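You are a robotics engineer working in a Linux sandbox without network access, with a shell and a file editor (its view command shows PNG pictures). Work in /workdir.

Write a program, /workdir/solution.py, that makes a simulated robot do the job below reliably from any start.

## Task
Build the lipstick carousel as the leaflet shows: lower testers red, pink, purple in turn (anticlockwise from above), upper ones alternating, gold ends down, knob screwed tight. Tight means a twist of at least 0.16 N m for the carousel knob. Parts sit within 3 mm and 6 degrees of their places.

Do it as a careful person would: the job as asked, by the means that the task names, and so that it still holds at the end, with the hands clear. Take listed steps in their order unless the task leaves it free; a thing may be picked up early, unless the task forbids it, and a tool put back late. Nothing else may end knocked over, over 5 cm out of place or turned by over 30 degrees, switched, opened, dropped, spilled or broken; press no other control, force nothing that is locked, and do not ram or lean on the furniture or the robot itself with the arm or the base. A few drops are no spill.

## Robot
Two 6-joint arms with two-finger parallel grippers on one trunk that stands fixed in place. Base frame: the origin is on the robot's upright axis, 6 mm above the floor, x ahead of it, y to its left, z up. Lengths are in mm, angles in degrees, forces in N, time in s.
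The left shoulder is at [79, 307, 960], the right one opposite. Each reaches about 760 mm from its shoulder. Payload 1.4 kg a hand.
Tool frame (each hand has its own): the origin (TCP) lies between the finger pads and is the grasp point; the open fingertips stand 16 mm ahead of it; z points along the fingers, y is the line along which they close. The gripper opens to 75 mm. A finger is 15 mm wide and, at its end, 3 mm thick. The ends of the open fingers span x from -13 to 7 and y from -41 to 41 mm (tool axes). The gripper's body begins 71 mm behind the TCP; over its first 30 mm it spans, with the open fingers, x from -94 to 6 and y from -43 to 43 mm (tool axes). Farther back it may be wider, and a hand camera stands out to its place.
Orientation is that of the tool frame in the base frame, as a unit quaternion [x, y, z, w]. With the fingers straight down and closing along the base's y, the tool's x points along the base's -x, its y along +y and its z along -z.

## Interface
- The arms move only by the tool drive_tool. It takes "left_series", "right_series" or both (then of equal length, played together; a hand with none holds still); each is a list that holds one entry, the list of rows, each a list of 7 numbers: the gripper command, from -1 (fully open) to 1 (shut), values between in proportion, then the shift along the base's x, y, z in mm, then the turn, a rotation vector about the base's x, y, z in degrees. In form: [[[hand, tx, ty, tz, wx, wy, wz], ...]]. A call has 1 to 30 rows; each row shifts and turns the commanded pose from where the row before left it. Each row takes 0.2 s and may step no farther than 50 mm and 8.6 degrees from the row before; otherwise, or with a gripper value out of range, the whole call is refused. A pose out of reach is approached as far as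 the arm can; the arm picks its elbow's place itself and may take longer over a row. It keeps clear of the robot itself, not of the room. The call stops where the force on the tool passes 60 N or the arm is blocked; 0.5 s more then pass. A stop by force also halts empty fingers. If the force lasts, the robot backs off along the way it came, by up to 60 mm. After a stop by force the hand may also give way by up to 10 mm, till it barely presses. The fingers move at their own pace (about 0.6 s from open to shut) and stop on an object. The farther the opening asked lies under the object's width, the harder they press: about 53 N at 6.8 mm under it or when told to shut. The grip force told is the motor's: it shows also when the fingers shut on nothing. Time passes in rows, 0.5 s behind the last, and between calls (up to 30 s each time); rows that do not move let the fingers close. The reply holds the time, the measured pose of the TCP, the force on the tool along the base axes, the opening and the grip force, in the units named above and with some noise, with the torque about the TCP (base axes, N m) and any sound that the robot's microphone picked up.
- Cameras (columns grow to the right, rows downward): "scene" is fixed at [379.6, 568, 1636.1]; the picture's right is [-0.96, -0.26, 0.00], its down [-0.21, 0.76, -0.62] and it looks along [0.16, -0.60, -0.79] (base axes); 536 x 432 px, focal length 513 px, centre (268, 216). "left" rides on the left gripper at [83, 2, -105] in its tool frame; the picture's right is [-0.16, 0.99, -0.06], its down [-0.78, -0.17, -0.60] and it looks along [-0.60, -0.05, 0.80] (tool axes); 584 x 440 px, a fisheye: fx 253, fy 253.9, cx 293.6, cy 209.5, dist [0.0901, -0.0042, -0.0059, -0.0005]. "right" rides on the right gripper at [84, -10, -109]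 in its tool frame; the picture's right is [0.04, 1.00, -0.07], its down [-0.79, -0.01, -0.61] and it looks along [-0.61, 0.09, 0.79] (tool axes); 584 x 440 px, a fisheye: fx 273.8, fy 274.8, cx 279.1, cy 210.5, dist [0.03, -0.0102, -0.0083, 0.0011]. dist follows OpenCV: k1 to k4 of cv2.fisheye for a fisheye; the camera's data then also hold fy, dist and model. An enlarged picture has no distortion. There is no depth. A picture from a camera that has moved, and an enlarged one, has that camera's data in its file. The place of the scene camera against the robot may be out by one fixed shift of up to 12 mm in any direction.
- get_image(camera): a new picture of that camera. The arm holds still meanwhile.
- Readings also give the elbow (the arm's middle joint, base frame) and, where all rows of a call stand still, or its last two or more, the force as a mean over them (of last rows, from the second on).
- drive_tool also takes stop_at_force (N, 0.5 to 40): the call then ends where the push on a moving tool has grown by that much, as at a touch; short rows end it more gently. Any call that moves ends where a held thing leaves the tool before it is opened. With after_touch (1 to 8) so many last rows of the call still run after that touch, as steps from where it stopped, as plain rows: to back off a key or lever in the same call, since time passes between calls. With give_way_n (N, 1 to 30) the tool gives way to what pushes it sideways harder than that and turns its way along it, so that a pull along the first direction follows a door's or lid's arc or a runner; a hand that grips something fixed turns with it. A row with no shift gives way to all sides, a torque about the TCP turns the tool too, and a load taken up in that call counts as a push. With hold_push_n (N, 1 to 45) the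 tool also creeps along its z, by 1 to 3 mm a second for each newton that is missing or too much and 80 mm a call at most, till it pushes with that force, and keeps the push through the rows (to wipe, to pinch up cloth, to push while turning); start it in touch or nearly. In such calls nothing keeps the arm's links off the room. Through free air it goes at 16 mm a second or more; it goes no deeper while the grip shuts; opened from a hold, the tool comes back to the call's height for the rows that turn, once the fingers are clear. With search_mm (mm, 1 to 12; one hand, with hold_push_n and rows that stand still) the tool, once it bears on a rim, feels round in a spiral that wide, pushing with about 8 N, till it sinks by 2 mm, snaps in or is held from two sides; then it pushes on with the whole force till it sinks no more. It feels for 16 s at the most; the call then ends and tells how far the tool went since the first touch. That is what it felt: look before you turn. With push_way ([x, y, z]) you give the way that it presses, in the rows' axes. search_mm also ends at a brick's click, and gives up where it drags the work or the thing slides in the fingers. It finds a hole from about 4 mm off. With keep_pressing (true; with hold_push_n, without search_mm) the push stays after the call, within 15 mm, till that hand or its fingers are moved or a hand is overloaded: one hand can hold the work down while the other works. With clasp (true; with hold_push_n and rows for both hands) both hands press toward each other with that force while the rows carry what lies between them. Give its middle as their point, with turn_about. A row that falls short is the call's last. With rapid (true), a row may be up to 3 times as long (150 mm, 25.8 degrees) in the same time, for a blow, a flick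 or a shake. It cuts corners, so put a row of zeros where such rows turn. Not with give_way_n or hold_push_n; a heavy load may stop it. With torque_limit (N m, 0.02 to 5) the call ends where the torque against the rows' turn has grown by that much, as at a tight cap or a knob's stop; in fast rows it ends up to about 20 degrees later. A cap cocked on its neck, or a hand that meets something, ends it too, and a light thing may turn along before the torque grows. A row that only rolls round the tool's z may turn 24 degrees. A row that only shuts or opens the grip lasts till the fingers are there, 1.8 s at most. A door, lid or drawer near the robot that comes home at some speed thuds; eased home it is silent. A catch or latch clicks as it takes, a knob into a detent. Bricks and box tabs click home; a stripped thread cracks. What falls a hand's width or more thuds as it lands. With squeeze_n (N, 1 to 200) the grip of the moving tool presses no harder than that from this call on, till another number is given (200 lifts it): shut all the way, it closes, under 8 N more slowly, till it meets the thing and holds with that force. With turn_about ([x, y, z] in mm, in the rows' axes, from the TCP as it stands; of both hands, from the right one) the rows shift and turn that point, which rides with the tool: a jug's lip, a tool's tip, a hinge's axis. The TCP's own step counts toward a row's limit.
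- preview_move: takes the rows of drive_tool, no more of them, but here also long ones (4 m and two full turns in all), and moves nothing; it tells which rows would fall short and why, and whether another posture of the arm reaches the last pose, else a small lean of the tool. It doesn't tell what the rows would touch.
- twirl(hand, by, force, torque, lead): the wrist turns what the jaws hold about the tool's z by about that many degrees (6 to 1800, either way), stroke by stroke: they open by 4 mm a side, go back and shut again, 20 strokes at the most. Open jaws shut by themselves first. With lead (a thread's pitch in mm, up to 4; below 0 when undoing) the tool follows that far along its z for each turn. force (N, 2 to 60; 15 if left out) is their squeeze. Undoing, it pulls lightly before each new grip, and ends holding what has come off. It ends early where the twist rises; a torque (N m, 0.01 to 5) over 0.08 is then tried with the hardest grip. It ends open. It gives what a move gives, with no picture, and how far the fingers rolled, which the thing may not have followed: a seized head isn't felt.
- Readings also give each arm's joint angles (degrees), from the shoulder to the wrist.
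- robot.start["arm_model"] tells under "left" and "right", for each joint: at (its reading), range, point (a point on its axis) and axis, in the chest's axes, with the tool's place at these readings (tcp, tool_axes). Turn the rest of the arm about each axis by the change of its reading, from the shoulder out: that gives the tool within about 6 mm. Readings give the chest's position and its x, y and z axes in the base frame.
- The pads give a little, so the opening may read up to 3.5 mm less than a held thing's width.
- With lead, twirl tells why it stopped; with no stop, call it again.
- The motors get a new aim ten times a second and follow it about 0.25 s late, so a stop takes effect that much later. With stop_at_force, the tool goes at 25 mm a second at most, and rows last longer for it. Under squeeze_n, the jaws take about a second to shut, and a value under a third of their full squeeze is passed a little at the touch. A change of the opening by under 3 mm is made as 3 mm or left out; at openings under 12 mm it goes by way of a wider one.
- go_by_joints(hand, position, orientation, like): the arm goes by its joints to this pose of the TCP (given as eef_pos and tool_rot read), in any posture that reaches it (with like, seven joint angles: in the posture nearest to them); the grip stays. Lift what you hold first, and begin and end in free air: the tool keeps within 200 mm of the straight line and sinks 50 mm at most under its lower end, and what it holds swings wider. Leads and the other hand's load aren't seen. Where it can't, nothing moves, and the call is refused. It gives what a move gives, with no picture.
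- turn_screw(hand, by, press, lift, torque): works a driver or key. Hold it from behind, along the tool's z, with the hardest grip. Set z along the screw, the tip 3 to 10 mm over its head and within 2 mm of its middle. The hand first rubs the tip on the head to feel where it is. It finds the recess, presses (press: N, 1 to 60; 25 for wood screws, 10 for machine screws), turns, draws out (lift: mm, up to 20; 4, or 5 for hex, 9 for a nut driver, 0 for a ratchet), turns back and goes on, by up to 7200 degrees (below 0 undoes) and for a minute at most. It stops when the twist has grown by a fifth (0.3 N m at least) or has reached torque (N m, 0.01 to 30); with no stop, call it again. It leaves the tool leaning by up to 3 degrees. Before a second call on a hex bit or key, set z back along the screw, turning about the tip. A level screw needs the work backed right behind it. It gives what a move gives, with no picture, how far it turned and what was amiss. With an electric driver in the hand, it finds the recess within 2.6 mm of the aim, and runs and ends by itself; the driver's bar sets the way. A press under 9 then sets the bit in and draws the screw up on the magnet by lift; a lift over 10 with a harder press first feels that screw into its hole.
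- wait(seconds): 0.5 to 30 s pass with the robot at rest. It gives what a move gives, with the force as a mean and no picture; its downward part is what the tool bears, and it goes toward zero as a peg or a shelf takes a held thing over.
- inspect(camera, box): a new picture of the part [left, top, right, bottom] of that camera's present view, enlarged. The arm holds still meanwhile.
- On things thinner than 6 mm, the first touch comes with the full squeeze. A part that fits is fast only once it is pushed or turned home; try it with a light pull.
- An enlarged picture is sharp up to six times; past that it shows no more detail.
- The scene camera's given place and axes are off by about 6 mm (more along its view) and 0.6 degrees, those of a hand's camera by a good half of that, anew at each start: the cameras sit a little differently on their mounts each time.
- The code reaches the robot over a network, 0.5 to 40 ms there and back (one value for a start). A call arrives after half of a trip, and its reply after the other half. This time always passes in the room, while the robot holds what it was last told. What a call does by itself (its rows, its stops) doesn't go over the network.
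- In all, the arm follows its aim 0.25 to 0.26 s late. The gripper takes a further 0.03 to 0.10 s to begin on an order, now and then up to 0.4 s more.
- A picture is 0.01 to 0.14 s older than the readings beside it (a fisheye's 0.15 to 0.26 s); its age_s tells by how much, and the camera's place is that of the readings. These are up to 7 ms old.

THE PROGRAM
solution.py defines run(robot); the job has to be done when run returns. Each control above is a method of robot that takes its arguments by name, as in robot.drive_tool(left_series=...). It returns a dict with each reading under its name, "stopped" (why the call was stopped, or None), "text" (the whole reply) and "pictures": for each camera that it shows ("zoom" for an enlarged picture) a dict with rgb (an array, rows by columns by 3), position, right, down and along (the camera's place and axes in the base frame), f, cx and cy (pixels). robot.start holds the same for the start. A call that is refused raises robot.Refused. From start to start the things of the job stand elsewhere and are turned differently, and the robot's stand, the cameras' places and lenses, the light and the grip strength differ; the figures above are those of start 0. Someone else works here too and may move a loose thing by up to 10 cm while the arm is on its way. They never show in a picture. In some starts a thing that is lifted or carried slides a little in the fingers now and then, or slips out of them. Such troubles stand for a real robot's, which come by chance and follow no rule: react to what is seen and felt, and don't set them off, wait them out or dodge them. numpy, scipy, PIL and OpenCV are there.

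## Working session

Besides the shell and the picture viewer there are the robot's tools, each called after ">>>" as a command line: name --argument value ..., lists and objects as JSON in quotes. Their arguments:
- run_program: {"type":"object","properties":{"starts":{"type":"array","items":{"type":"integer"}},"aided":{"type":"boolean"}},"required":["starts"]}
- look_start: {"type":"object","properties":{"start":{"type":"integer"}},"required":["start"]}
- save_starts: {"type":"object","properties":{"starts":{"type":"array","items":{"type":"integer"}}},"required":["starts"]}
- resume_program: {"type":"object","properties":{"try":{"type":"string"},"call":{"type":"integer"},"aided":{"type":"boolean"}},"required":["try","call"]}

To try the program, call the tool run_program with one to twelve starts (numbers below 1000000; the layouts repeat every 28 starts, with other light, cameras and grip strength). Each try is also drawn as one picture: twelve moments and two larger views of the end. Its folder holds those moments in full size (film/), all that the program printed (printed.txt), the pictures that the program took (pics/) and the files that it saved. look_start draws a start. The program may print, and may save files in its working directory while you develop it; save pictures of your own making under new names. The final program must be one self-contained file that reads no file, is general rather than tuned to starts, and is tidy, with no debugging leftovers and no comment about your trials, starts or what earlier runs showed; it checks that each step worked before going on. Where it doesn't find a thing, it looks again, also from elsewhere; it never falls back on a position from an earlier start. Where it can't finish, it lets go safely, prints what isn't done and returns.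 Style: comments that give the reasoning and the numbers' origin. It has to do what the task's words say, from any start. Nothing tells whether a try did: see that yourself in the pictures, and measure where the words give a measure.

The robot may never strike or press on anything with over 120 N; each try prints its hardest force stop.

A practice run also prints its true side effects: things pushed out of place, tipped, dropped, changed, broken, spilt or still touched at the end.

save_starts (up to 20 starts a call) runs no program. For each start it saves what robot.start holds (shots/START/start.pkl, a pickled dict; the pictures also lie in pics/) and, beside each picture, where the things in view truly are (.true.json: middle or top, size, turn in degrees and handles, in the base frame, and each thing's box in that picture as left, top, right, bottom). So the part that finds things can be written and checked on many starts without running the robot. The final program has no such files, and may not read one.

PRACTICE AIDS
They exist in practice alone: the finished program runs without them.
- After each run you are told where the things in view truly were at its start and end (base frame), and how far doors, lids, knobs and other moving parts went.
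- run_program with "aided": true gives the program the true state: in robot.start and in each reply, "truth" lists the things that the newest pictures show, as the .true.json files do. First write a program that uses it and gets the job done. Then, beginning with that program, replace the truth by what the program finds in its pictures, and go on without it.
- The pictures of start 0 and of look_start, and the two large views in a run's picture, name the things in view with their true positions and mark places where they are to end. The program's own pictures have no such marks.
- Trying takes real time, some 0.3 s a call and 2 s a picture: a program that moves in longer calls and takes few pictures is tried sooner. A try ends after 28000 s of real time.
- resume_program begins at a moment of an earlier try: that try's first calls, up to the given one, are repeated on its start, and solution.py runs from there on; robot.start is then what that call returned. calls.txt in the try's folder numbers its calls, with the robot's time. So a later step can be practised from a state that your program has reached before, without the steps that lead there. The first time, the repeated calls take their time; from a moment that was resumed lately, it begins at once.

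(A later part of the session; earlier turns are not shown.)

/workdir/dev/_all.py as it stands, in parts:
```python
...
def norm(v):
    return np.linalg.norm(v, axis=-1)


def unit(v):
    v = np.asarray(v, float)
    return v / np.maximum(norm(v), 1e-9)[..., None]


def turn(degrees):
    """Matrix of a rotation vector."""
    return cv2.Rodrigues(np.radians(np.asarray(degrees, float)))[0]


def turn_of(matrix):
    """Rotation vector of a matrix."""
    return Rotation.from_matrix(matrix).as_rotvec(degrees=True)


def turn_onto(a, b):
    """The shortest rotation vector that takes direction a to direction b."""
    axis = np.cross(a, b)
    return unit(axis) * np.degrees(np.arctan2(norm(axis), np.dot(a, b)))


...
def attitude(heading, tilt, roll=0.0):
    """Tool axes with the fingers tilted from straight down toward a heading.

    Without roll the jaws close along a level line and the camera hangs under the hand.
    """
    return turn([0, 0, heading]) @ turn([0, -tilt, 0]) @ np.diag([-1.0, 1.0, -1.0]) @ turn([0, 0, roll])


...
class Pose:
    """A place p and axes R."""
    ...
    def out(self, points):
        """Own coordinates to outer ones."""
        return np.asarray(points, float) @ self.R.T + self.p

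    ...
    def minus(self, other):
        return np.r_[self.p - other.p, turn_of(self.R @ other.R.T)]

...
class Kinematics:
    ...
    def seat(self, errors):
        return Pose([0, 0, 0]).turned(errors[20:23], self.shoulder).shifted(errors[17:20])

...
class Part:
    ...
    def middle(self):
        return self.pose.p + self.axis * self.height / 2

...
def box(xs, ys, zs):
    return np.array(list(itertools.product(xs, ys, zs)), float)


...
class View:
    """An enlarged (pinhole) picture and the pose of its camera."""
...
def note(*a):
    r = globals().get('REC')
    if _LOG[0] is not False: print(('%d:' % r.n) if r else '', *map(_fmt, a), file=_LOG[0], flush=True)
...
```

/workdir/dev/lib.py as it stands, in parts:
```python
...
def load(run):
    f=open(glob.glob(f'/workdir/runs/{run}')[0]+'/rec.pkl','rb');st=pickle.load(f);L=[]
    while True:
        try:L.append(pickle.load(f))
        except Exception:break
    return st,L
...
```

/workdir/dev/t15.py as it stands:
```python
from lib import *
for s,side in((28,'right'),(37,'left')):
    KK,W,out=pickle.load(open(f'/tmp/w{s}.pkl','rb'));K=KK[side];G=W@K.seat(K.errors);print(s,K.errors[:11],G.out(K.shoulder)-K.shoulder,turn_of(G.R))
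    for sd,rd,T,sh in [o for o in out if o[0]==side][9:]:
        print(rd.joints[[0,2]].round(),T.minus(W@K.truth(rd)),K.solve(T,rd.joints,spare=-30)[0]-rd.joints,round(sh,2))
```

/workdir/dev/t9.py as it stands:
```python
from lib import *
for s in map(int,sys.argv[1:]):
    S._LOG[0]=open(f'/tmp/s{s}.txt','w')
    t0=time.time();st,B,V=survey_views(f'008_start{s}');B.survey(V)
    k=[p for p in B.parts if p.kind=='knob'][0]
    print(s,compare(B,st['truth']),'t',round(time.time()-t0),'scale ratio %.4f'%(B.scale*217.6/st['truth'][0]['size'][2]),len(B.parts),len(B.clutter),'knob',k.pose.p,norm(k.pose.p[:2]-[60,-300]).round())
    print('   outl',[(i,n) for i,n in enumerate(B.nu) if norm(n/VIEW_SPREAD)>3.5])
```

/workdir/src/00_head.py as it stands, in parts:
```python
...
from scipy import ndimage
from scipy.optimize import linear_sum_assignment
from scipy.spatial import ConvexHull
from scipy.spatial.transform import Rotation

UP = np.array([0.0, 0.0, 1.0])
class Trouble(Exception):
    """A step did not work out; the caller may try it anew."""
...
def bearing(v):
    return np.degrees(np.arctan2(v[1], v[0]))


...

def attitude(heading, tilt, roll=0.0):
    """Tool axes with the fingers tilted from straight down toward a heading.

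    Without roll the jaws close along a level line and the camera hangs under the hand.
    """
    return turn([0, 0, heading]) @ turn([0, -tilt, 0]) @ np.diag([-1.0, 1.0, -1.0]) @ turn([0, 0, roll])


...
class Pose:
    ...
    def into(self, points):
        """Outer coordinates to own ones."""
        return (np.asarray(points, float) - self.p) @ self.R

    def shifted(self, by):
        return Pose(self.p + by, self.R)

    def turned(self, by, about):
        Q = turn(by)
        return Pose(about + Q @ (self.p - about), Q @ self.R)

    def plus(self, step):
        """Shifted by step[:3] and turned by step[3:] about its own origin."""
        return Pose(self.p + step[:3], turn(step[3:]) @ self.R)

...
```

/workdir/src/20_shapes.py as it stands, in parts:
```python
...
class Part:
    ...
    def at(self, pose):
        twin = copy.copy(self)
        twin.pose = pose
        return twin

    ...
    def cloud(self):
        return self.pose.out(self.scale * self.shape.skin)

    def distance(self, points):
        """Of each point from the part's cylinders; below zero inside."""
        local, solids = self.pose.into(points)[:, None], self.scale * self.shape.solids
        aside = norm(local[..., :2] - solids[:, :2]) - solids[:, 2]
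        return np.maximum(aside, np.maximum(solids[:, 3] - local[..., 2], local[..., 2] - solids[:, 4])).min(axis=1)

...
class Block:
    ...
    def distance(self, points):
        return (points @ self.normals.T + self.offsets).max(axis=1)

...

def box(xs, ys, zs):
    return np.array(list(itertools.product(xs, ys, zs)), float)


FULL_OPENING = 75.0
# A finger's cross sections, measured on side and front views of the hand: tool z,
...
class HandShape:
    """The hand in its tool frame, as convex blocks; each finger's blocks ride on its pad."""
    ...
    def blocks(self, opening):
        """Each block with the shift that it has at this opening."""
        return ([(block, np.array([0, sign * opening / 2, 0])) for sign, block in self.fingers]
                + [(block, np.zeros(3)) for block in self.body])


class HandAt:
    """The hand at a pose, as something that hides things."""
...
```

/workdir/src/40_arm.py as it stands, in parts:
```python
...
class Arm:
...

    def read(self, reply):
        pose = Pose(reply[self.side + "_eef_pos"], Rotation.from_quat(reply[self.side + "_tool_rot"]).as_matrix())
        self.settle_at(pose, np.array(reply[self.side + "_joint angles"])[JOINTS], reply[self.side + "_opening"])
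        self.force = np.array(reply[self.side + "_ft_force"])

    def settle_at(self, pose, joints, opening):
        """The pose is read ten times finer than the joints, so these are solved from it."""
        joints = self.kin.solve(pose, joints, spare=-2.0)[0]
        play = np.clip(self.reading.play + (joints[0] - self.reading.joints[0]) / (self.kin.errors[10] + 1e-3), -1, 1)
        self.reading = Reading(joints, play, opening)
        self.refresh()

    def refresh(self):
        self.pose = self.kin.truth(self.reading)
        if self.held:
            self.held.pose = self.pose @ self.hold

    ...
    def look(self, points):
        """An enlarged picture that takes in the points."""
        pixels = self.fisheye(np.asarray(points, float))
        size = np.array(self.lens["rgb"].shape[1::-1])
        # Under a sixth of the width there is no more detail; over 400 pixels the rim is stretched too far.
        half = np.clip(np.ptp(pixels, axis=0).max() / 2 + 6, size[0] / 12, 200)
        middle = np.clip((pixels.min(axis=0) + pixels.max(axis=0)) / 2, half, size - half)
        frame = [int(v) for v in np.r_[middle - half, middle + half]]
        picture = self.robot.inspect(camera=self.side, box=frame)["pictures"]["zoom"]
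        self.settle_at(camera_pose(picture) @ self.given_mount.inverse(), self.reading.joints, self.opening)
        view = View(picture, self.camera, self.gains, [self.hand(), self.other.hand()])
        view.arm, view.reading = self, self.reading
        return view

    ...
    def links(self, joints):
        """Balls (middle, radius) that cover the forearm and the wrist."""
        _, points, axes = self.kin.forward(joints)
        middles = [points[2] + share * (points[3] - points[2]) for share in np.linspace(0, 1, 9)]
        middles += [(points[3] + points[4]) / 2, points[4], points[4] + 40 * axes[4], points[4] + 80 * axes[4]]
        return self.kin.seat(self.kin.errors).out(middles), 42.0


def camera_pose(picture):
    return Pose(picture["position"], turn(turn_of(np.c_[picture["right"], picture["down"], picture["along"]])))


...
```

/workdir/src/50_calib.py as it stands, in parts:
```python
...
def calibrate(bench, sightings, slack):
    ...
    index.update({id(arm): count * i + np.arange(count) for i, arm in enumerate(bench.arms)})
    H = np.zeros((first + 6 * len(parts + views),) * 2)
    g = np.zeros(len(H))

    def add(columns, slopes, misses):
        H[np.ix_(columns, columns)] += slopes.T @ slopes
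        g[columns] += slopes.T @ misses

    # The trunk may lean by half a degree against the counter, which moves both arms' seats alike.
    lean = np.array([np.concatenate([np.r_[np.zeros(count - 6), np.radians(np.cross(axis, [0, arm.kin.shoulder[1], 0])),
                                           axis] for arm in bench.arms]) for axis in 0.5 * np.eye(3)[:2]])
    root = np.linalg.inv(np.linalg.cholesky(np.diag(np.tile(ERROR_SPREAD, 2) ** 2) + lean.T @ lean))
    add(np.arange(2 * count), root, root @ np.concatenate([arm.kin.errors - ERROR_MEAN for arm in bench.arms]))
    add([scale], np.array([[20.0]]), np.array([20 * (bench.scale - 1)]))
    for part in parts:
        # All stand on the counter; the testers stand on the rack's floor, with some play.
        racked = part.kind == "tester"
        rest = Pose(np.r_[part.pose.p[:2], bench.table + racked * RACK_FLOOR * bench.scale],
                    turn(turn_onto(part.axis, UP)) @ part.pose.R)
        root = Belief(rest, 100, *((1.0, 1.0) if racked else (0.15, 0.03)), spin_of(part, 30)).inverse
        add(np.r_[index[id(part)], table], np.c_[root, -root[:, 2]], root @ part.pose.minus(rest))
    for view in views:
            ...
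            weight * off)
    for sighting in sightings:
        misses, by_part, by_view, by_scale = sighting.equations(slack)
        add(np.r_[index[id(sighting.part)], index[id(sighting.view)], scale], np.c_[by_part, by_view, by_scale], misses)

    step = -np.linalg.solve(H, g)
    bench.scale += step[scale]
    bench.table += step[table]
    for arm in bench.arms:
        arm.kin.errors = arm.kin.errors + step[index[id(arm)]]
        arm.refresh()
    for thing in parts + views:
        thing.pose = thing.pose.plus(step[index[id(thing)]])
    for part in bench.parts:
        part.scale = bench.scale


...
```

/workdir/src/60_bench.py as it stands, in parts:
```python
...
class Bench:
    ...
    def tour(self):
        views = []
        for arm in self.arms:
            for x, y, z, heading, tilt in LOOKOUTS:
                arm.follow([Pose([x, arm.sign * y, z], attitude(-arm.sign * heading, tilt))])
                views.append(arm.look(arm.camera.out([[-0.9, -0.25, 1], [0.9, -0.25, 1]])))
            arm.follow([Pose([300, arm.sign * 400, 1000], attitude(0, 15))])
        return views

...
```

```bash
cd /workdir/dev && sed -e "s/((28,'right'),(37,'left'))/((28,'left'),(37,'right'))/" -e "s/,K.solve(T,rd.joints,spare=-30)\[0\]-rd.joints//" t15.py > t18.py && python t18.py
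```

```text
28 [-1.4   0.06  0.5   2.57 -0.36  1.7   0.05  0.02  0.19  0.97  0.13] [12.17  1.75  0.89] [ 0.15 -0.63 -1.42]
[-8. 90.] [ 0.75  0.4   0.83  0.12  0.01 -0.06] 0.57
[-8. 75.] [ 0.53  0.9   0.77  0.03 -0.03  0.09] 0.6
[-8. 63.] [ 1.63  3.42  0.59 -0.52  0.41 -0.04] 0.56
[-8. 52.] [-1.41  0.78  0.67  0.06 -0.05  0.13] 0.64
[-8. 46.] [-1.95  0.78  0.42 -0.01 -0.13  0.07] 0.67
[-8. 41.] [-2.37  0.19  0.65  0.07 -0.12  0.07] 0.64
[-8. 36.] [-4.55  0.17 -0.51 -0.01 -0.11  0.14] 0.66
[-8. 31.] [-5.99 -0.26 -2.79 -0.05  0.06  0.06] 0.63
[-8. 25.] [-9.68  0.18 -3.89 -0.    0.21  0.23] 0.66
[-8. 22.] [-9.91 -0.5  -4.99 -0.04  0.34  0.13] 0.63
[-8. 22.] [-2.37  1.54  5.44  0.03 -0.16 -0.04] 0.57
[-8. 22.] [-10.32   0.23  -3.78   0.03   0.13   0.24] 0.67
[-8. 33.] [-5.53  0.27 -2.85 -0.04  0.06  0.13] 0.66
[-8. 44.] [-2.42  0.56 -0.13 -0.01 -0.08  0.12] 0.62
[-8. 57.] [-0.85  0.57 -0.81 -0.08 -0.04  0.04] 0.62
[-8. 70.] [-0.   -0.5  -0.25 -0.14  0.07 -0.14] 0.66
[24. 79.] [-0.15  1.17 -0.06 -0.23 -0.16 -0.04] 0.68
[24. 61.] [-0.84  2.04 -0.39 -0.27 -0.19  0.02] 0.7
[24. 51.] [-0.36  2.21 -0.23 -0.22 -0.12 -0.03] 0.68
[24. 44.] [-0.83  2.21 -0.38 -0.21 -0.13 -0.03] 0.72
[24. 37.] [-1.71  2.14 -0.61 -0.2  -0.13 -0.02] 0.74
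[24. 30.] [-2.08  2.88 -1.54 -0.25 -0.16  0.  ] 0.74
[24. 22.] [-4.67  3.57 -3.13 -0.18  0.04  0.1 ] 0.75
[24. 22.] [-0.3   1.24  8.98 -0.99 -1.79  0.08] 0.67
[24. 32.] [-1.88  2.51 -1.9  -0.24 -0.06 -0.04] 0.72
[24. 69.] [-0.68  1.09 -0.66 -0.25 -0.11 -0.04] 0.66
37 [ 0.44 -0.27  0.22  1.17 -0.02  2.51  0.06  0.03  0.43  0.95  0.11] [ 5.73 -1.08 -2.68] [ 0.1 -0.7 -0.6]
[-8. 90.] [ 0.83 -0.47  0.35  0.17  0.15  0.07] 0.79
[-8. 76.] [0.22 0.02 0.05 0.09 0.03 0.04] 0.76
[-8. 62.] [-0.73 -0.1  -0.18  0.19 -0.04 -0.04] 0.74
[-8. 52.] [-1.29 -0.32 -0.05  0.16 -0.14 -0.03] 0.78
[-8. 47.] [-1.6  -0.32  0.23  0.17 -0.15 -0.08] 0.77
[-8. 42.] [-1.61 -0.63  0.15  0.24 -0.07 -0.11] 0.77
[-8. 36.] [-2.03  0.17 -0.04  0.11 -0.02 -0.04] 0.77
[-8. 31.] [-2.12 -0.13  0.38  0.05 -0.11 -0.09] 0.79
[-8. 27.] [-2.6  -0.38 -0.23  0.11 -0.02 -0.08] 0.76
[-8. 24.] [-3.54 -0.14 -0.34  0.16 -0.08 -0.07] 0.8
[-8. 22.] [-2.04 -0.68  4.    0.02 -0.82 -0.06] 0.81
[-8. 22.] [-4.25 -0.35 -0.95  0.17 -0.02 -0.11] 0.79
[-8. 32.] [-2.84 -0.15 -0.07  0.11 -0.14 -0.1 ] 0.78
[-8. 44.] [-1.62  0.08 -0.4   0.13 -0.03 -0.06] 0.77
[-8. 56.] [-0.52 -0.36 -0.34  0.18  0.08 -0.1 ] 0.8
[-8. 70.] [ 0.71  0.13 -1.22  0.03 -0.11  0.19] 0.75
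[24. 80.] [-0.77  0.32 -0.05  0.09 -0.2   0.14] 0.75
[24. 62.] [-0.71 -0.02 -0.01  0.14 -0.25  0.09] 0.75
[24. 52.] [-0.49 -0.33 -0.18  0.19 -0.18  0.03] 0.74
[24. 45.] [-1.18 -0.66 -1.02  0.27 -0.26  0.18] 0.75
[24. 38.] [-1.2  -0.37 -0.56  0.25 -0.25  0.12] 0.75
[24. 31.] [-0.97 -0.67 -0.88  0.26 -0.17  0.14] 0.75
[24. 24.] [-1.96 -0.72 -1.41  0.27 -0.3   0.13] 0.74
[24. 22.] [-0.91 -0.24  2.72  0.46 -0.76  0.14] 0.75
[24. 34.] [-1.63 -0.4  -1.1   0.22 -0.28  0.14] 0.74
[24. 69.] [-0.91  0.24 -0.6   0.1  -0.15  0.12] 0.76
```

```bash
cd /workdir && cp -r src src_old1 && cat > src/10_kin.py <<'E'
# --------------------------------------------------------------------------
# An arm's kinematics, and how far its readings are from the truth
# --------------------------------------------------------------------------

JOINTS = [0, 1, 3, 4, 5, 6]      # the third of the seven listed joints is a dummy

# The unknowns of one arm, with their usual values and spreads: six joint offsets
# (the brief's 2 to 6 degrees, mostly in the wrist), sag in degrees per N m of the
# two big joints and of two wrist joints, half the play of the first joint, the
# camera's shift and turn about the fingertips (the shift is small once the
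# fingers were seen; the turn is the brief's), and the rest of the arm's trim.
ERROR_MEAN = np.r_[np.zeros(6), 0.06, 0.025, 0.3, 0.95, 0.11, np.zeros(12)]
ERROR_SPREAD = np.r_[0.2, 0.7, 0.8, 3.0, 2.0, 3.0, 0.025, 0.02, 0.15, 0.3, 0.03,
                     [0.2] * 3, [0.35] * 3, [1.2] * 3, [0.25] * 3]
PLAY, MOUNT, TRIM = 10, slice(11, 17), slice(17, 23)


class Reading:
    """What one arm reads at one moment, and to which side its first joint's play lies."""

    def __init__(self, joints, play, opening):
        self.joints, self.play, self.opening = joints, play, opening


class Kinematics:
    def __init__(self, start, side):
        model, chest = start["arm_model"][side], np.array(start["chest position"])
        self.zero = np.array(model["at"])[JOINTS]
        self.limits = np.array(model["range"], float)[JOINTS]
        self.points = np.array(model["point"])[JOINTS] + chest
        self.axes = unit(np.array(model["axis"])[JOINTS])
        self.tool = Pose(np.array(model["tcp"]) + chest, turn(turn_of(np.array(model["tool_axes"]).T)))
        self.shoulder = self.points[0]
        upper, fore = self.points[2] - self.points[1], self.points[3] - self.points[2]
        self.straight = self.zero[2] - norm(turn_onto(upper, fore))
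        # The readings are trimmed so that, with the fingers down, the TCP's place is right on
        # average (hence the brief's few millimetres at several degrees).  The trim is the rigid
        # step that best undoes the joints' errors there, and nearly linear in them.
        self.middle = np.array([400, self.shoulder[1], 840])
        places = self.middle + box((-120, 0, 70), (-150, 0, 150), (-60, 60))
        postures = [self.solve(Pose(place, attitude(0, 0)), self.zero)[0] for place in places]
        moved = np.vstack([self.jacobian(joints)[1][:3] @ self.slip_slopes(joints) for joints in postures])
        rigid = np.vstack([self.carried(place)[:3] for place in places])
        self.trim = -np.linalg.lstsq(rigid, moved, rcond=None)[0]
        self.errors = ERROR_MEAN.copy()

    def forward(self, joints):
        """The tool's pose, and a point and the axis of each joint."""
        R, t = np.eye(3), np.zeros(3)
        points, axes = np.empty((6, 3)), np.empty((6, 3))
        for i, (point, axis) in enumerate(zip(self.points, self.axes)):
            points[i], axes[i] = R @ point + t, R @ axis
            R = R @ turn(axis * (joints[i] - self.zero[i]))
            t = points[i] - R @ point
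        return Pose(t, R) @ self.tool, points, axes

    def jacobian(self, joints):
        """The tool's pose, and its step per degree of each joint."""
        tool, points, axes = self.forward(joints)
        return tool, np.vstack([np.radians(np.cross(axes, tool.p - points)).T, axes.T])

    def carried(self, place):
        """The step at a place per step of the work space's middle."""
        slopes = np.eye(6)
        slopes[:3, 3:] = np.radians(np.cross(np.eye(3), place - self.middle)).T
        return slopes

    def slip_slopes(self, joints):
        """Each joint's slip per unit of the six offsets and the four sags."""
        tool, points, axes = self.forward(joints)
        # Rough link masses (kg) are enough: the fitted sag takes up their scale.
        masses = np.array([1.0, 1.0, 0.4, 0.4, 0.7])
        centres = np.array([(points[1] + points[2]) / 2, (points[2] + points[3]) / 2,
                            points[4], points[5], tool.out([-40, 0, -95])])
        slopes = np.eye(6, PLAY)
        for j in range(1, 5):
            lever = masses[j - 1:] @ (centres[j - 1:] - points[j])
            slopes[j, 5 + j] = 9.81e-3 * (axes[j, 1] * lever[0] - axes[j, 0] * lever[1])
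        return slopes

    def slips(self, joints, errors):
        """True minus read joint angles, apart from the play."""
        tool, jacobian = self.jacobian(joints)
        trim = np.linalg.solve(jacobian, self.carried(tool.p) @ (self.trim @ errors[:PLAY] + errors[TRIM]))
        # Pictures from a stretched arm show that the trim bends the elbow by +9 or -12 degrees at most.
        return self.slip_slopes(joints) @ errors[:PLAY] + trim / max(1.0, trim[2] / 9, -trim[2] / 12)

    def true_joints(self, reading, errors):
        return reading.joints + self.slips(reading.joints, errors) - np.eye(6)[0] * errors[PLAY] * reading.play

    def truth(self, reading, errors=None):
        """Where the tool really is."""
        return self.forward(self.true_joints(reading, self.errors if errors is None else errors))[0]

    def solve(self, goal, joints, limits=None):
        """Damped Newton steps to the joint angles for a pose; also tells how far it falls short."""
        limits = self.limits if limits is None else limits
        weights = np.r_[1, 1, 1, 5, 5, 5]        # a degree counts like 5 mm
        for _ in range(30):
            joints = np.clip(joints, *limits.T)
            tool, jacobian = self.jacobian(joints)
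            miss, J = goal.minus(tool) * weights, jacobian * weights[:, None]
            for _ in range(2):      # a joint that presses on its limit is left out
                step = np.linalg.solve(J.T @ J + 0.01 * np.eye(6), J.T @ miss)
                J[:, joints == np.where(step < 0, *limits.T)] = 0
            if norm(miss) < 0.03 or np.abs(step).max() < 0.002:
                break
            joints = joints + step * min(1.0, 20.0 / np.abs(step).max())
        return joints, norm(miss)

    def inverse(self, goal, joints, rounds=4):
        """The joint readings at which the tool truly has a pose, and how far it falls short."""
        for _ in range(rounds):
            slips = self.slips(joints, self.errors)
            limits = self.limits + [2, -2] + slips[:, None]
            # The robot keeps its elbow 8 degrees short of straight; 2 more are spared, as at every limit.
            limits[2, 0] = self.straight + max(10 + slips[2], 7)
            true, short = self.solve(goal, joints + slips, limits)
            before, joints = joints, true - slips
            if np.abs(joints - before).max() < 0.3:
                break
        return joints, short


E
python - <<'E'
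import re
p='/workdir/src/50_calib.py';s=open(p).read()
a=s.index("    # The trunk may lean");b=s.index("    add([scale]")
s=s[:a]+"""    for arm in bench.arms:
        add(index[id(arm)], np.diag(1 / ERROR_SPREAD), (arm.kin.errors - ERROR_MEAN) / ERROR_SPREAD)
"""+s[b:]
open(p,'w').write(s)
p='/workdir/src/40_arm.py';s=open(p).read()
a=s.index("    def read(self, reply):");b=s.index("    def refresh")
s=s[:a]+'''    def read(self, reply):
        """The joints are told to 0.1 degrees only; the TCP's place, told to 0.1 mm, refines them."""
        joints = np.array(reply[self.side + "_joint angles"], float)[JOINTS]
        tool, jacobian = self.kin.jacobian(joints)
        J = jacobian[:3]
        joints += np.linalg.solve(J.T @ J + 10 * np.eye(6), J.T @ (reply[self.side + "_eef_pos"] - tool.p))
        swing = (joints[0] - self.reading.joints[0]) / max(self.kin.errors[PLAY], 0.02)
        self.reading = Reading(joints, np.clip(self.reading.play + swing, -1, 1), reply[self.side + "_opening"])
        self.force, self.torque = np.array(reply[self.side + "_ft_force"]), np.array(reply[self.side + "_torque"])
        self.refresh()

'''+s[b:]
s=s.replace("        self.settle_at(camera_pose(picture) @ self.given_mount.inverse(), self.reading.joints, self.opening)\n","")
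s=s.replace("self.kin.errors[10]","self.kin.errors[PLAY]")
s=s.replace("return self.kin.seat(self.kin.errors).out(middles), 42.0","return np.array(middles), 42.0")
open(p,'w').write(s)
E
cd dev && (python t9.py 28 29 30 33 > /tmp/a.txt & python t9.py 37 44 52 54 > /tmp/b.txt; wait; cat /tmp/a.txt /tmp/b.txt); grep calib /tmp/s28.txt /tmp/s37.txt
```

```text
28 shift [ 0.62 -0.01 -0.25] turn [-0.03 -0.    0.05] stretch 1.0008 res [0.32 0.43 0.39] MISS [] t 18 scale ratio 0.9927 28 138 knob [ 648.57 -283.73  734.52] 589.0
   outl []
29 shift [-0.23 -0.55  0.06] turn [-0.08  0.13 -0.01] stretch 1.0034 res [0.45 1.07 0.94] MISS [] t 16 scale ratio 0.9919 28 64 knob [695.13 -52.6  749.58] 682.0
   outl [(9, array([ 0.53,  0.61,  1.49, -0.15,  0.04,  0.04]))]
30 shift [ 0.97  0.91 -0.22] turn [-0.04 -0.02  0.25] stretch 0.9989 res [0.54 0.51 0.62] MISS [] t 17 scale ratio 0.9892 28 140 knob [ 739.22 -178.74  747.  ] 690.0
   outl [(9, array([-0.81, -0.42,  1.59, -0.03, -0.07, -0.07])), (16, array([-0.18, -2.03,  1.27,  0.01,  0.02, -0.18]))]
33 shift [0.27 0.91 0.26] turn [-0.02  0.28  0.17] stretch 1.0005 res [0.5  0.42 0.67] MISS [] t 18 scale ratio 0.9898 28 199 knob [ 691.16 -304.85  735.42] 631.0
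   outl [(8, array([ 0.04,  0.08,  0.8 , -0.1 ,  0.04, -0.39]))]
37 shift [0.64 0.86 0.28] turn [0.01 0.03 0.04] stretch 0.9992 res [0.44 0.62 0.5 ] MISS [] t 17 scale ratio 0.9886 28 123 knob [ 627.49 -279.52  737.31] 568.0
   outl [(9, array([ 0.39,  0.64,  1.37, -0.17,  0.08,  0.03]))]
44 shift [0.15 0.28 0.23] turn [ 0.05  0.13 -0.  ] stretch 0.9991 res [0.45 0.51 0.68] MISS [] t 17 scale ratio 0.9887 28 322 knob [ 693.95 -164.83  732.16] 648.0
   outl []
52 shift [-0.86  0.43  0.73] turn [0.02 0.   0.11] stretch 1.0008 res [0.43 1.07 0.6 ] MISS [] t 17 scale ratio 0.9926 28 28 knob [ 778.64 -148.62  733.6 ] 734.0
   outl []
54 shift [-0.03  0.73  0.03] turn [0.09 0.05 0.  ] stretch 1.0006 res [0.66 0.67 0.9 ] MISS [] t 18 scale ratio 0.9919 28 132 knob [ 733.31 -128.93  733.  ] 695.0
   outl []
/tmp/s28.txt: calib 17 [0.41 0.42 0.82 0.27 0.74 0.14] 0.81 99.67 740.25
/tmp/s28.txt: calib 18 [0.42 0.53 0.25 0.06 0.03 0.03] 0.82 100.23 737.62
/tmp/s28.txt: calib 47 [0.33 0.44 0.26 0.05 0.04 0.10] 0.80 101.12 734.70
/tmp/s28.txt: calib 89 [0.32 0.28 0.20 0.02 0.03 0.06] 0.81 101.28 734.36
/tmp/s37.txt: calib 17 [1.35 0.49 0.86 0.37 0.75 0.19] 0.83 101.75 739.94
/tmp/s37.txt: calib 18 [0.29 0.25 0.14 0.03 0.02 0.04] 0.87 102.17 739.57
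/tmp/s37.txt: calib 41 [0.27 0.42 0.26 0.07 0.02 0.07] 0.81 102.62 736.82
/tmp/s37.txt: calib 87 [0.30 0.23 0.37 0.05 0.03 0.05] 0.81 102.68 737.19
```

```bash
cd /workdir && python - <<'E'
import pickle,numpy as np
f=open('runs/010_start28/rec.pkl','rb');st=pickle.load(f)
print(st.keys());print(st['text'][:1500]);print(st['arm_model']['right']['range'])
print(st['truth'][:3])
for i in range(2):
    n,k,r=pickle.load(f);print(n,r.keys(),r['text'][:900],list(r['pictures']),len(r.get('truth',[])))
    if n=='inspect':print(r['pictures']['zoom']['rgb'].shape)
E
```

```text
dict_keys(['stopped', 'text', 'clock', 'left_eef_pos', 'left_tool_rot', 'left_ft_force', 'left_torque', 'left_opening', 'left_grasp_force', 'left_joint angles', 'left_elbow', 'right_eef_pos', 'right_tool_rot', 'right_ft_force', 'right_torque', 'right_opening', 'right_grasp_force', 'right_joint angles', 'right_elbow', 'chest position', 'chest axes', 'truth', 'pictures', 'arm_model'])
clock: 0.0
left_eef_pos: [293.6, 410.3, 990.6]
left_tool_rot: [0.0, 1.0, 0.006, -0.003]
left_ft_force: [-0.1, 0.4, -0.4]
left_torque: [-0.01, 0.02, 0.01]
left_opening: 75.0
left_grasp_force: 0.1
left_joint angles: [-21.3, 5.8, 0.0, 96.1, 78.1, 90.7, -21.2]
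left_elbow: [103.0, 316.9, 1223.0]
right_eef_pos: [328.7, -213.7, 993.7]
right_tool_rot: [0.001, 1.0, -0.002, -0.011]
right_ft_force: [0.2, -0.2, 0.2]
right_torque: [0.02, -0.01, -0.01]
right_opening: 75.0
right_grasp_force: 0.1
right_joint angles: [15.4, 12.7, 0.0, 87.6, 81.0, 89.8, 15.4]
right_elbow: [134.9, -279.1, 1218.0]
chest position: [0.0, -0.1, 959.9]
chest axes: [[1.0, 0.0, 0.0], [0.0, 1.0, 0.0], [0.0, 0.0, 1.0]]
[[-148.0, 173.0], [-88.0, 118.0], [0.0, 0.0], [2.0, 175.0], [-88.0, 88.0], [2.0, 178.0], [-118.0, 118.0]]
[{'name': 'carousel foot', 'centre': [533.0, -36.0, 845.0], 'size': [139.0, 139.0, 222.0], 'yaw': -87.0, 'tilt': 0, 'foot_top_z': [734.0, 956.0]}, {'name': 'thrust ring', 'centre': [674.0, -44.0, 739.0], 'size': [35.0, 33.0, 9.0], 'yaw': -90.0, 'tilt': 0, 'foot_top_z': [734.0, 743.0]}, {'name': 'thrust ring', 'centre': [703.0, 241.0, 739.0], 'size': [35.0, 33.0, 9.0], 'yaw': -109.0, 'tilt': 0, 'foot_top_z': [734.0, 743.0]}]
drive_tool dict_keys(['stopped', 'text', 'clock', 'left_eef_pos', 'left_tool_rot', 'left_ft_force', 'left_torque', 'left_opening', 'left_grasp_force', 'left_joint angles', 'left_elbow', 'right_eef_pos', 'right_tool_rot', 'right_ft_force', 'right_torque', 'right_opening', 'right_grasp_force', 'right_joint angles', 'right_elbow', "left joints allow a turn about the tool's z of", 'chest position', 'chest axes', 'truth', 'pictures']) clock: 1.8
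left_eef_pos: [300.9, 330.1, 1041.2]
left_tool_rot: [0.216, 0.967, -0.025, 0.133]
left_ft_force: [0.1, -0.2, 0.5]
left_torque: [0.03, 0.01, 0.03]
left_opening: 75.0
left_grasp_force: 0.0
left_joint angles: [-7.1, -8.9, 0.0, 97.9, 77.5, 82.2, -31.4]
left_elbow: [39.0, 297.1, 1220.9]
right_eef_pos: [328.7, -213.9, 993.7]
right_tool_rot: [0.001, 1.0, -0.002, -0.011]
right_ft_force: [-0.6, -0.1, -0.2]
right_torque: [0.01, 0.0, 0.0]
right_opening: 75.0
right_grasp_force: 0.1
right_joint angles: [15.3, 12.7, 0.0, 87.6, 81.0, 89.8, 15.4]
right_elbow: [134.9, -279.1, 1218.0]
left joints allow a turn about the tool's z of: [90.0, -160.0]
chest position: [0.0, -0.1, 959.9]
chest axes: [[1.0, 0.0, 0.0], [0.0, 1.0, 0.0], [0.0, 0.0, 1.0]] [] 16
inspect dict_keys(['stopped', 'text', '0.82 times; it has an f, cx and cy of its own', 'truth', 'pictures']) 0.82 times; it has an f, cx and cy of its own ['zoom'] 16
(584, 584, 3)
```

```bash
cd /workdir && cat > src/40_arm.py <<'E'
# --------------------------------------------------------------------------
# Driving an arm by its true pose
# --------------------------------------------------------------------------

# How far (degrees) each joint's command has to lead before friction lets it go, as the
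# readings show it; a little on the low side, so that corrections do not overshoot.
FRICTION_LEAD = np.array([0.16, 0.33, 0.28, 0.3, 0.21, 0.2])
FIRST_JOINT = np.eye(6)[0]
BALL = 42.0     # balls of this radius cover the arm's links


class Stopped(Trouble):
    """The robot broke off a move."""


class Arm:
    def __init__(self, robot, side):
        self.robot, self.side = robot, side
        self.sign = 1 if side == "left" else -1
        self.kin = Kinematics(robot.start, side)
        self.lens = robot.start["pictures"][side]
        self.given_mount = self.kin.tool.inverse() @ camera_pose(self.lens)
        self.seen_mount = self.given_mount
        self.shape = HandShape(self.given_mount)
        self.gains = np.ones(3)
        self.other = None
        self.reading = Reading(self.kin.zero, 0.0, FULL_OPENING)
        self.command, self.grip = self.kin.tool, -1.0
        self.held, self.hold = None, None       # the part in the fingers, and its pose in the tool frame
        self.read(robot.start)

    def read(self, reply):
        """The joints are told to 0.1 degrees only; the TCP's place, told to 0.1 mm, refines them."""
        joints = np.array(reply[self.side + "_joint angles"], float)[JOINTS]
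        tool, jacobian = self.kin.jacobian(joints)
        J = jacobian[:3]
        joints += np.linalg.solve(J.T @ J + 10 * np.eye(6), J.T @ (reply[self.side + "_eef_pos"] - tool.p))
        swing = (joints[0] - self.reading.joints[0]) / max(self.kin.errors[PLAY], 0.02)
        self.reading = Reading(joints, np.clip(self.reading.play + swing, -1, 1), reply[self.side + "_opening"])
        self.force, self.torque = np.array(reply[self.side + "_ft_force"]), np.array(reply[self.side + "_torque"])
        self.refresh()

    def refresh(self):
        self.pose = self.kin.truth(self.reading)
        if self.held:
            self.held.pose = self.pose @ self.hold

    @property
    def opening(self):
        return self.reading.opening

    @property
    def posture(self):
        """The joints' readings, less the play that the first one has taken up."""
        return self.reading.joints - FIRST_JOINT * self.kin.errors[PLAY] * self.reading.play

    def posture_for(self, pose):
        """The elbow-up posture for a pose, and how far it falls short."""
        return self.kin.inverse(pose, np.array([bearing(pose.p - self.kin.shoulder), 35, 60, 25, 90, 0]))

    def balls(self, posture):
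        """The middles of balls that cover the forearm and the wrist, and of such as cover the hand."""
        tool, points, axes = self.kin.forward(posture + self.kin.slips(posture, self.kin.errors))
        links = np.vstack([np.linspace(points[2], points[3], 9), (points[3] + points[4]) / 2,
                           points[4] + np.outer([0, 40, 80], axes[4])])
        hand = np.vstack([box((-65, -20), (-22, 22), (-65, -20))[[0, 2, 4, 5, 6, 7]], box((-45, 15, 75), [0], [-115])])
        return tool, links, tool.out(hand)

    def mount(self, errors=None):
        errors = self.kin.errors if errors is None else errors
        return self.seen_mount.turned(errors[MOUNT][3:], 5 * UP).shifted(errors[MOUNT][:3])

    @property
    def camera(self):
        return self.pose @ self.mount()

    def hand(self):
        return HandAt(self.shape, self.pose, self.opening)

    def fisheye(self, points):
        """Where points show in the camera's whole picture."""
        lens, local = self.lens, self.camera.into(points)
        angle = np.arctan2(norm(local[:, :2]), local[:, 2]).clip(0, 1.3)
        angle = angle * (1 + sum(k * angle ** (2 * i + 2) for i, k in enumerate(lens["dist"])))
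        return unit(local[:, :2]) * angle[:, None] * [lens["f"], lens["fy"]] + [lens["cx"], lens["cy"]]

    def look(self, points):
        """An enlarged picture that takes in the points."""
        pixels = self.fisheye(np.asarray(points, float))
        size = np.array(self.lens["rgb"].shape[1::-1])
        # Under a sixth of the width there is no more detail; over 400 pixels the rim is stretched too far.
        half = np.clip(np.ptp(pixels, axis=0).max() / 2 + 20, size[0] / 12, 200)
        middle = np.clip((pixels.min(axis=0) + pixels.max(axis=0)) / 2, half, size - half)
        frame = [int(v) for v in np.r_[middle - half, middle + half]]
        picture = self.robot.inspect(camera=self.side, box=frame)["pictures"]["zoom"]
        view = View(picture, self.camera, self.gains, [self.hand(), self.other.hand()])
        view.arm, view.reading = self, self.reading
        return view

    def drive(self, commands, **options):
        """Sends the arm through commanded poses, one a row."""
        rows = []
        for command in between([self.command, *commands], 49.0, 8.5):
            rows.append([self.grip, *map(float, np.round(command.minus(self.command), 4))])
            self.command = command
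        for first in range(0, len(rows), 30):
            reply = self.robot.drive_tool(**{self.side + "_series": [rows[first:first + 30]]}, **options)
            self.other.read(reply)
            self.read(reply)
            if reply["stopped"]:
                note("STOP", self.side, reply["stopped"], self.pose, self.force)  #D
                self.command = self.kin.forward(self.reading.joints)[0]
                raise Stopped(f"the {self.side} arm stopped: {reply['stopped']}")

    def move(self, postures, free=True, **options):
        """Goes through postures, one a row, leading each joint by its friction and the first by its play."""
        joints, play, half_play = self.reading.joints, self.reading.play, self.kin.errors[PLAY]
        commands, way = [], np.zeros(6)
        for posture in postures:
            wanted = posture[0] - (joints[0] - half_play * play)
            if abs(wanted) > 0.02:      # for less than 0.2 mm, crossing the play is not worth it
                play = np.sign(wanted)
            goal = posture + FIRST_JOINT * half_play * play
            way, joints = np.clip(way + (goal - joints) / 0.04, -1, 1), goal
            commands.append(self.kin.forward(joints + way * FRICTION_LEAD)[0])
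        # The last row stands still, so that the next picture (0.25 s old) shows the arm at rest.
        self.drive(commands + commands[-1:], **options)
        miss = joints - self.reading.joints
        note('  move', self.side, len(postures), self.pose, 'miss', miss, 'F', self.force, 'op', self.opening)  #D
        if free:
            # What is missed in free air is sag under a load, or a command that the robot has changed;
            # up to 0.25 degrees it is mostly chance.
            chance = 0.7 * np.clip(miss, -0.25, 0.25)
            self.command = self.kin.forward(self.reading.joints + chance + way * FRICTION_LEAD)[0]

    def follow(self, poses, pace=12.0, **options):
        """Goes straight from one true pose to the next, by that many mm a row."""
        postures = [self.posture]
        for pose in between([self.pose, *poses], pace, min(7.0, pace / 2)):
            postures.append(self.kin.inverse(pose, postures[-1])[0])
        self.move(postures[1:], **options)

    def nudge(self, point, shift, **options):
        """Shifts a point of the tool by a few mm.

        Each joint that moves comes to rest a little at random, so only the shoulder and two
        wrist joints move; the others are commanded to where they stick.
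        """
        _, points, axes = self.kin.forward(self.kin.true_joints(self.reading, self.kin.errors))
        moving = [1, 3, 4]
        slopes = np.radians(np.cross(axes[moving], point - points[moving])).T
        step = np.zeros(6)
        step[moving] = np.linalg.solve(slopes.T @ slopes + 0.1 * np.eye(3), slopes.T @ shift)
        self.move(np.linspace(self.posture, self.posture + step, int(norm(shift) / 3) + 2)[1:], **options)

    def set_fingers(self, opening, **options):
        self.grip = float(np.clip(1 - 2 * opening / FULL_OPENING, -1, 1))
        self.drive([self.command], **options)

    def take(self, part):
        self.held, self.hold = part, self.pose.inverse() @ part.pose


def camera_pose(picture):
    return Pose(picture["position"], turn(turn_of(np.c_[picture["right"], picture["down"], picture["along"]])))


def between(poses, shift, angle):
    """Poses along straight legs, no farther apart than that; the first is left out."""
    steps = []
    for a, b in zip(poses, poses[1:]):
        gap = b.minus(a)
        count = int(max(norm(gap[:3]) / shift, norm(gap[3:]) / angle)) + 1
        steps += [a.plus(gap * (i + 1) / count) for i in range(count)]
    return steps


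E
cat > src/70_plan.py <<'E'
# --------------------------------------------------------------------------
# Keeping clear: gaps, the choice of poses, and routes
# --------------------------------------------------------------------------

AMPLE = 14.0        # the gap kept on the way: the arm cuts corners and swings by a few mm
ENOUGH = 6.0        # the gap wanted at a grip or a fit, where the hand is steered by sight


class Room:
    """What an arm has to keep clear of: the counter, the parts, other things, and the other arm."""

    def __init__(self, bench, arm, extra=(), without=()):
        self.arm, self.table = arm, bench.table
        parts = [part for part in bench.parts if part is not arm.held and part not in without]
        self.points = np.vstack([bench.clutter, *(part.cloud() for part in [*parts, *extra])])
        self.rival = np.vstack(arm.other.balls(arm.other.posture)[1:])

    def hand_gap(self, pose, opening, load=None):
        """The least gap round the hand at a pose, and round a part that it carries."""
        local = pose.into(self.points)
        local = local[np.all(np.abs(local + 87 * UP) < np.array([100, 58, 103]) + AMPLE, axis=1)]
        gap = AMPLE
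        for block, shift in self.arm.shape.blocks(opening):
            # The fingers are meant to come close to the counter.
            gap = block.distance(local - shift).min(initial=gap)
            gap = min(gap, pose.out(block.corners + shift)[:, 2].min() - self.table + ENOUGH * shift.any())
        if load:
            near = self.points[norm(self.points - load.middle) < load.reach + AMPLE]
            gap = min(load.distance(near).min(initial=gap), load.cloud()[:, 2].min() - self.table,
                      load.distance(self.rival).min() - BALL)
        return gap

    def arm_gap(self, posture):
        """The tool's pose in a posture, and the least gap round the arm's links."""
        tool, links, hand = self.arm.balls(posture)
        high = self.points[self.points[:, 2] > links[:, 2].min() - BALL - AMPLE]
        return tool, min(cdist(links, high).min(initial=1e3) - BALL, links[:, 2].min() - self.table - BALL,
                         cdist(np.vstack([links, hand]), self.rival).min() - 2 * BALL)

    def choose(self, options, opening, least=-20.0):
        """The best of options (cost, poses, tag) as (worth, poses, tag); worth is the gap less the cost."""
        best = (least, None, None)
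        for cost, poses, tag in sorted(options, key=lambda option: option[0]):
            gap = ENOUGH
            for pose in poses:
                if gap - cost > best[0] and gap > 0.5:
                    gap = min(gap, self.hand_gap(pose, opening))
            for pose in poses:
                if gap - cost > best[0] and gap > 0.5:
                    posture, short = self.arm.posture_for(pose) if self.arm.kin.may_reach(pose) else (None, 1)
                    gap = min(gap, self.arm_gap(posture)[1] - AMPLE + ENOUGH) if short < 0.3 else 0
            if gap - cost > best[0] and gap > 0.5:
                best = (gap - cost, poses, tag)
        return best

    def gap(self, posture):
        arm = self.arm
        tool, gap = self.arm_gap(posture)
        return min(gap, self.hand_gap(tool, arm.opening, arm.held and arm.held.at(tool @ arm.hold)))

    def length(self, a, b):
        """How far the hand's outer parts go from one posture to another: 3 mm for a degree of its turn."""
        poses = [self.arm.kin.forward(posture)[0] for posture in (a, (a + b) / 2, b)]
        return sum(norm(step[:3]) + 3 * norm(step[3:]) for step in (poses[1].minus(poses[0]), poses[2].minus(poses[1])))

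    def route(self, goal):
        """The shortest clear chain of postures to a pose, by way of places above and behind both ends."""
        arm = self.arm
        nodes = [arm.posture, arm.posture_for(goal)[0]]
        gaps = [self.gap(node) for node in nodes]

        def clear(i, j):
            # Near a tight end the gap may be as small as there, but it has to widen on the way.
            length = self.length(nodes[i], nodes[j])
            shares = np.random.default_rng(0).permutation(np.linspace(0, 1, int(length / 14) + 3)[1:-1])
            return all(self.gap(nodes[i] + share * (nodes[j] - nodes[i])) + 1.5
                       > min(AMPLE, gaps[i] + 0.05 * share * length, gaps[j] + 0.05 * (1 - share) * length)
                       for share in shares)

        if clear(0, 1):
            return nodes
        for end, pose in enumerate((arm.pose, goal)):
            back = unit((arm.kin.shoulder - pose.p) * [1, 1, 0])
            for rise, retreat in itertools.product((0, 45, 100, 180, 270), (0, 90, 190)):
                if (rise or retreat) and pose.p[2] + rise < self.table + 370:
                    node = arm.kin.inverse(pose.shifted(rise * UP + retreat * back), nodes[end])[0]
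                    if self.gap(node) >= AMPLE:
                        nodes, gaps = nodes + [node], gaps + [AMPLE]
        spots = np.array([self.arm.kin.forward(node)[0].out([[0, 0, 0], [80, 0, -100]]).ravel() for node in nodes])
        costs, checked = cdist(spots, spots) + 40, set()
        while True:
            before = shortest_path(costs, indices=0, return_predecessors=True)[1]
            chain = [1]
            while before[chain[0]] >= 0:
                chain.insert(0, before[chain[0]])
            if chain[0] != 0:
                raise Trouble(f"the {arm.side} arm has no clear way")
            for leg in zip(chain, chain[1:]):
                if leg not in checked and not clear(*leg):
                    costs[leg] = 0      # no edge
                    break
                checked.add(leg)
            else:
                return [nodes[i] for i in chain]

    def travel(self, goal):
        """Each leg starts and ends gently, so that the arm neither cuts corners nor jerks its load."""
        chain, postures = self.route(goal), []
        for a, b in zip(chain, chain[1:]):
            shares = (1 - np.cos(np.linspace(0, np.pi, int(self.length(a, b) / 32) + 4)[1:])) / 2
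            postures += list(a + np.outer(shares, b - a))
        self.arm.move(postures)


E
python - <<'E'
p='/workdir/src/00_head.py';s=open(p).read()
s=s.replace("from scipy.optimize import linear_sum_assignment\nfrom scipy.spatial import ConvexHull\n","from scipy.sparse.csgraph import shortest_path\nfrom scipy.spatial import ConvexHull\nfrom scipy.spatial.distance import cdist\n")
s=s.replace('''def attitude(''','''def box(xs, ys, zs):
    return np.array(list(itertools.product(xs, ys, zs)), float)


def attitude(''')
open(p,'w').write(s)
p='/workdir/src/20_shapes.py';s=open(p).read()
s=s.replace('''def box(xs, ys, zs):
    return np.array(list(itertools.product(xs, ys, zs)), float)


''','')
open(p,'w').write(s)
p='/workdir/src/10_kin.py';s=open(p).read()
s=s.replace('''    def inverse(self, goal, joints, rounds=4):
        """The joint readings at which the tool truly has a pose, and how far it falls short."""
        for _ in range(rounds):''','''    def may_reach(self, pose):
        """A quick test: the last two joints' axes meet within the links' length from the shoulder."""
        return norm(pose.out(self.tool.into(self.points[4])) - self.shoulder) < 610

    def inverse(self, goal, joints):
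        """The joint readings at which the tool truly has a pose, and how far it falls short."""
        for _ in range(8):''').replace("if np.abs(joints - before).max() < 0.3:","if np.abs(joints - before).max() < 0.1:")
open(p,'w').write(s)
p='/workdir/src/60_bench.py';s=open(p).read()
s=s.replace("attitude(-arm.sign * heading, tilt))])","attitude(-arm.sign * heading, tilt))], 35)").replace("attitude(0, 15))])","attitude(0, 15))], 35)")
open(p,'w').write(s)
E
cd dev; python - <<'E'
from lib import *
st,L=load('010_start28')
K=Kinematics(st,'right');print(K.points,K.axes,K.tool.into(K.points),K.straight)
t=time.time()
for i in range(100):q=K.inverse(Pose([600,-100,800],attitude(20,45)),np.array([20.,35,60,25,90,0]))
print(q,(time.time()-t)*10,'ms')
E
```

```text
[[  60.  -300.1  919. ]
 [  79.3 -294.8  959.9]
 [ 135.3 -279.4 1217.4]
 [ 378.1 -212.7 1232.8]
 [ 414.6 -202.7 1157.9]
 [ 375.7 -213.3 1123.5]] [[ 0.    0.    1.  ]
 [-0.26  0.96  0.  ]
 [-0.26  0.96  0.  ]
 [-0.26  0.96  0.  ]
 [-0.96 -0.26  0.02]
 [-0.02 -0.   -1.  ]] [[ 266.98  -86.52   80.76]
 [ 248.6   -81.33   39.42]
 [ 198.4   -66.65 -219.31]
 [ -43.93    0.22 -240.35]
 [ -82.09   10.48 -166.31]
 [ -43.98   -0.05 -131.02]] 13.770228164305749
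(array([20.4 , 49.53, 85.1 , -0.07, 90.08,  0.49]), np.float64(0.012159541766064347)) 2.087576389312744 ms
```

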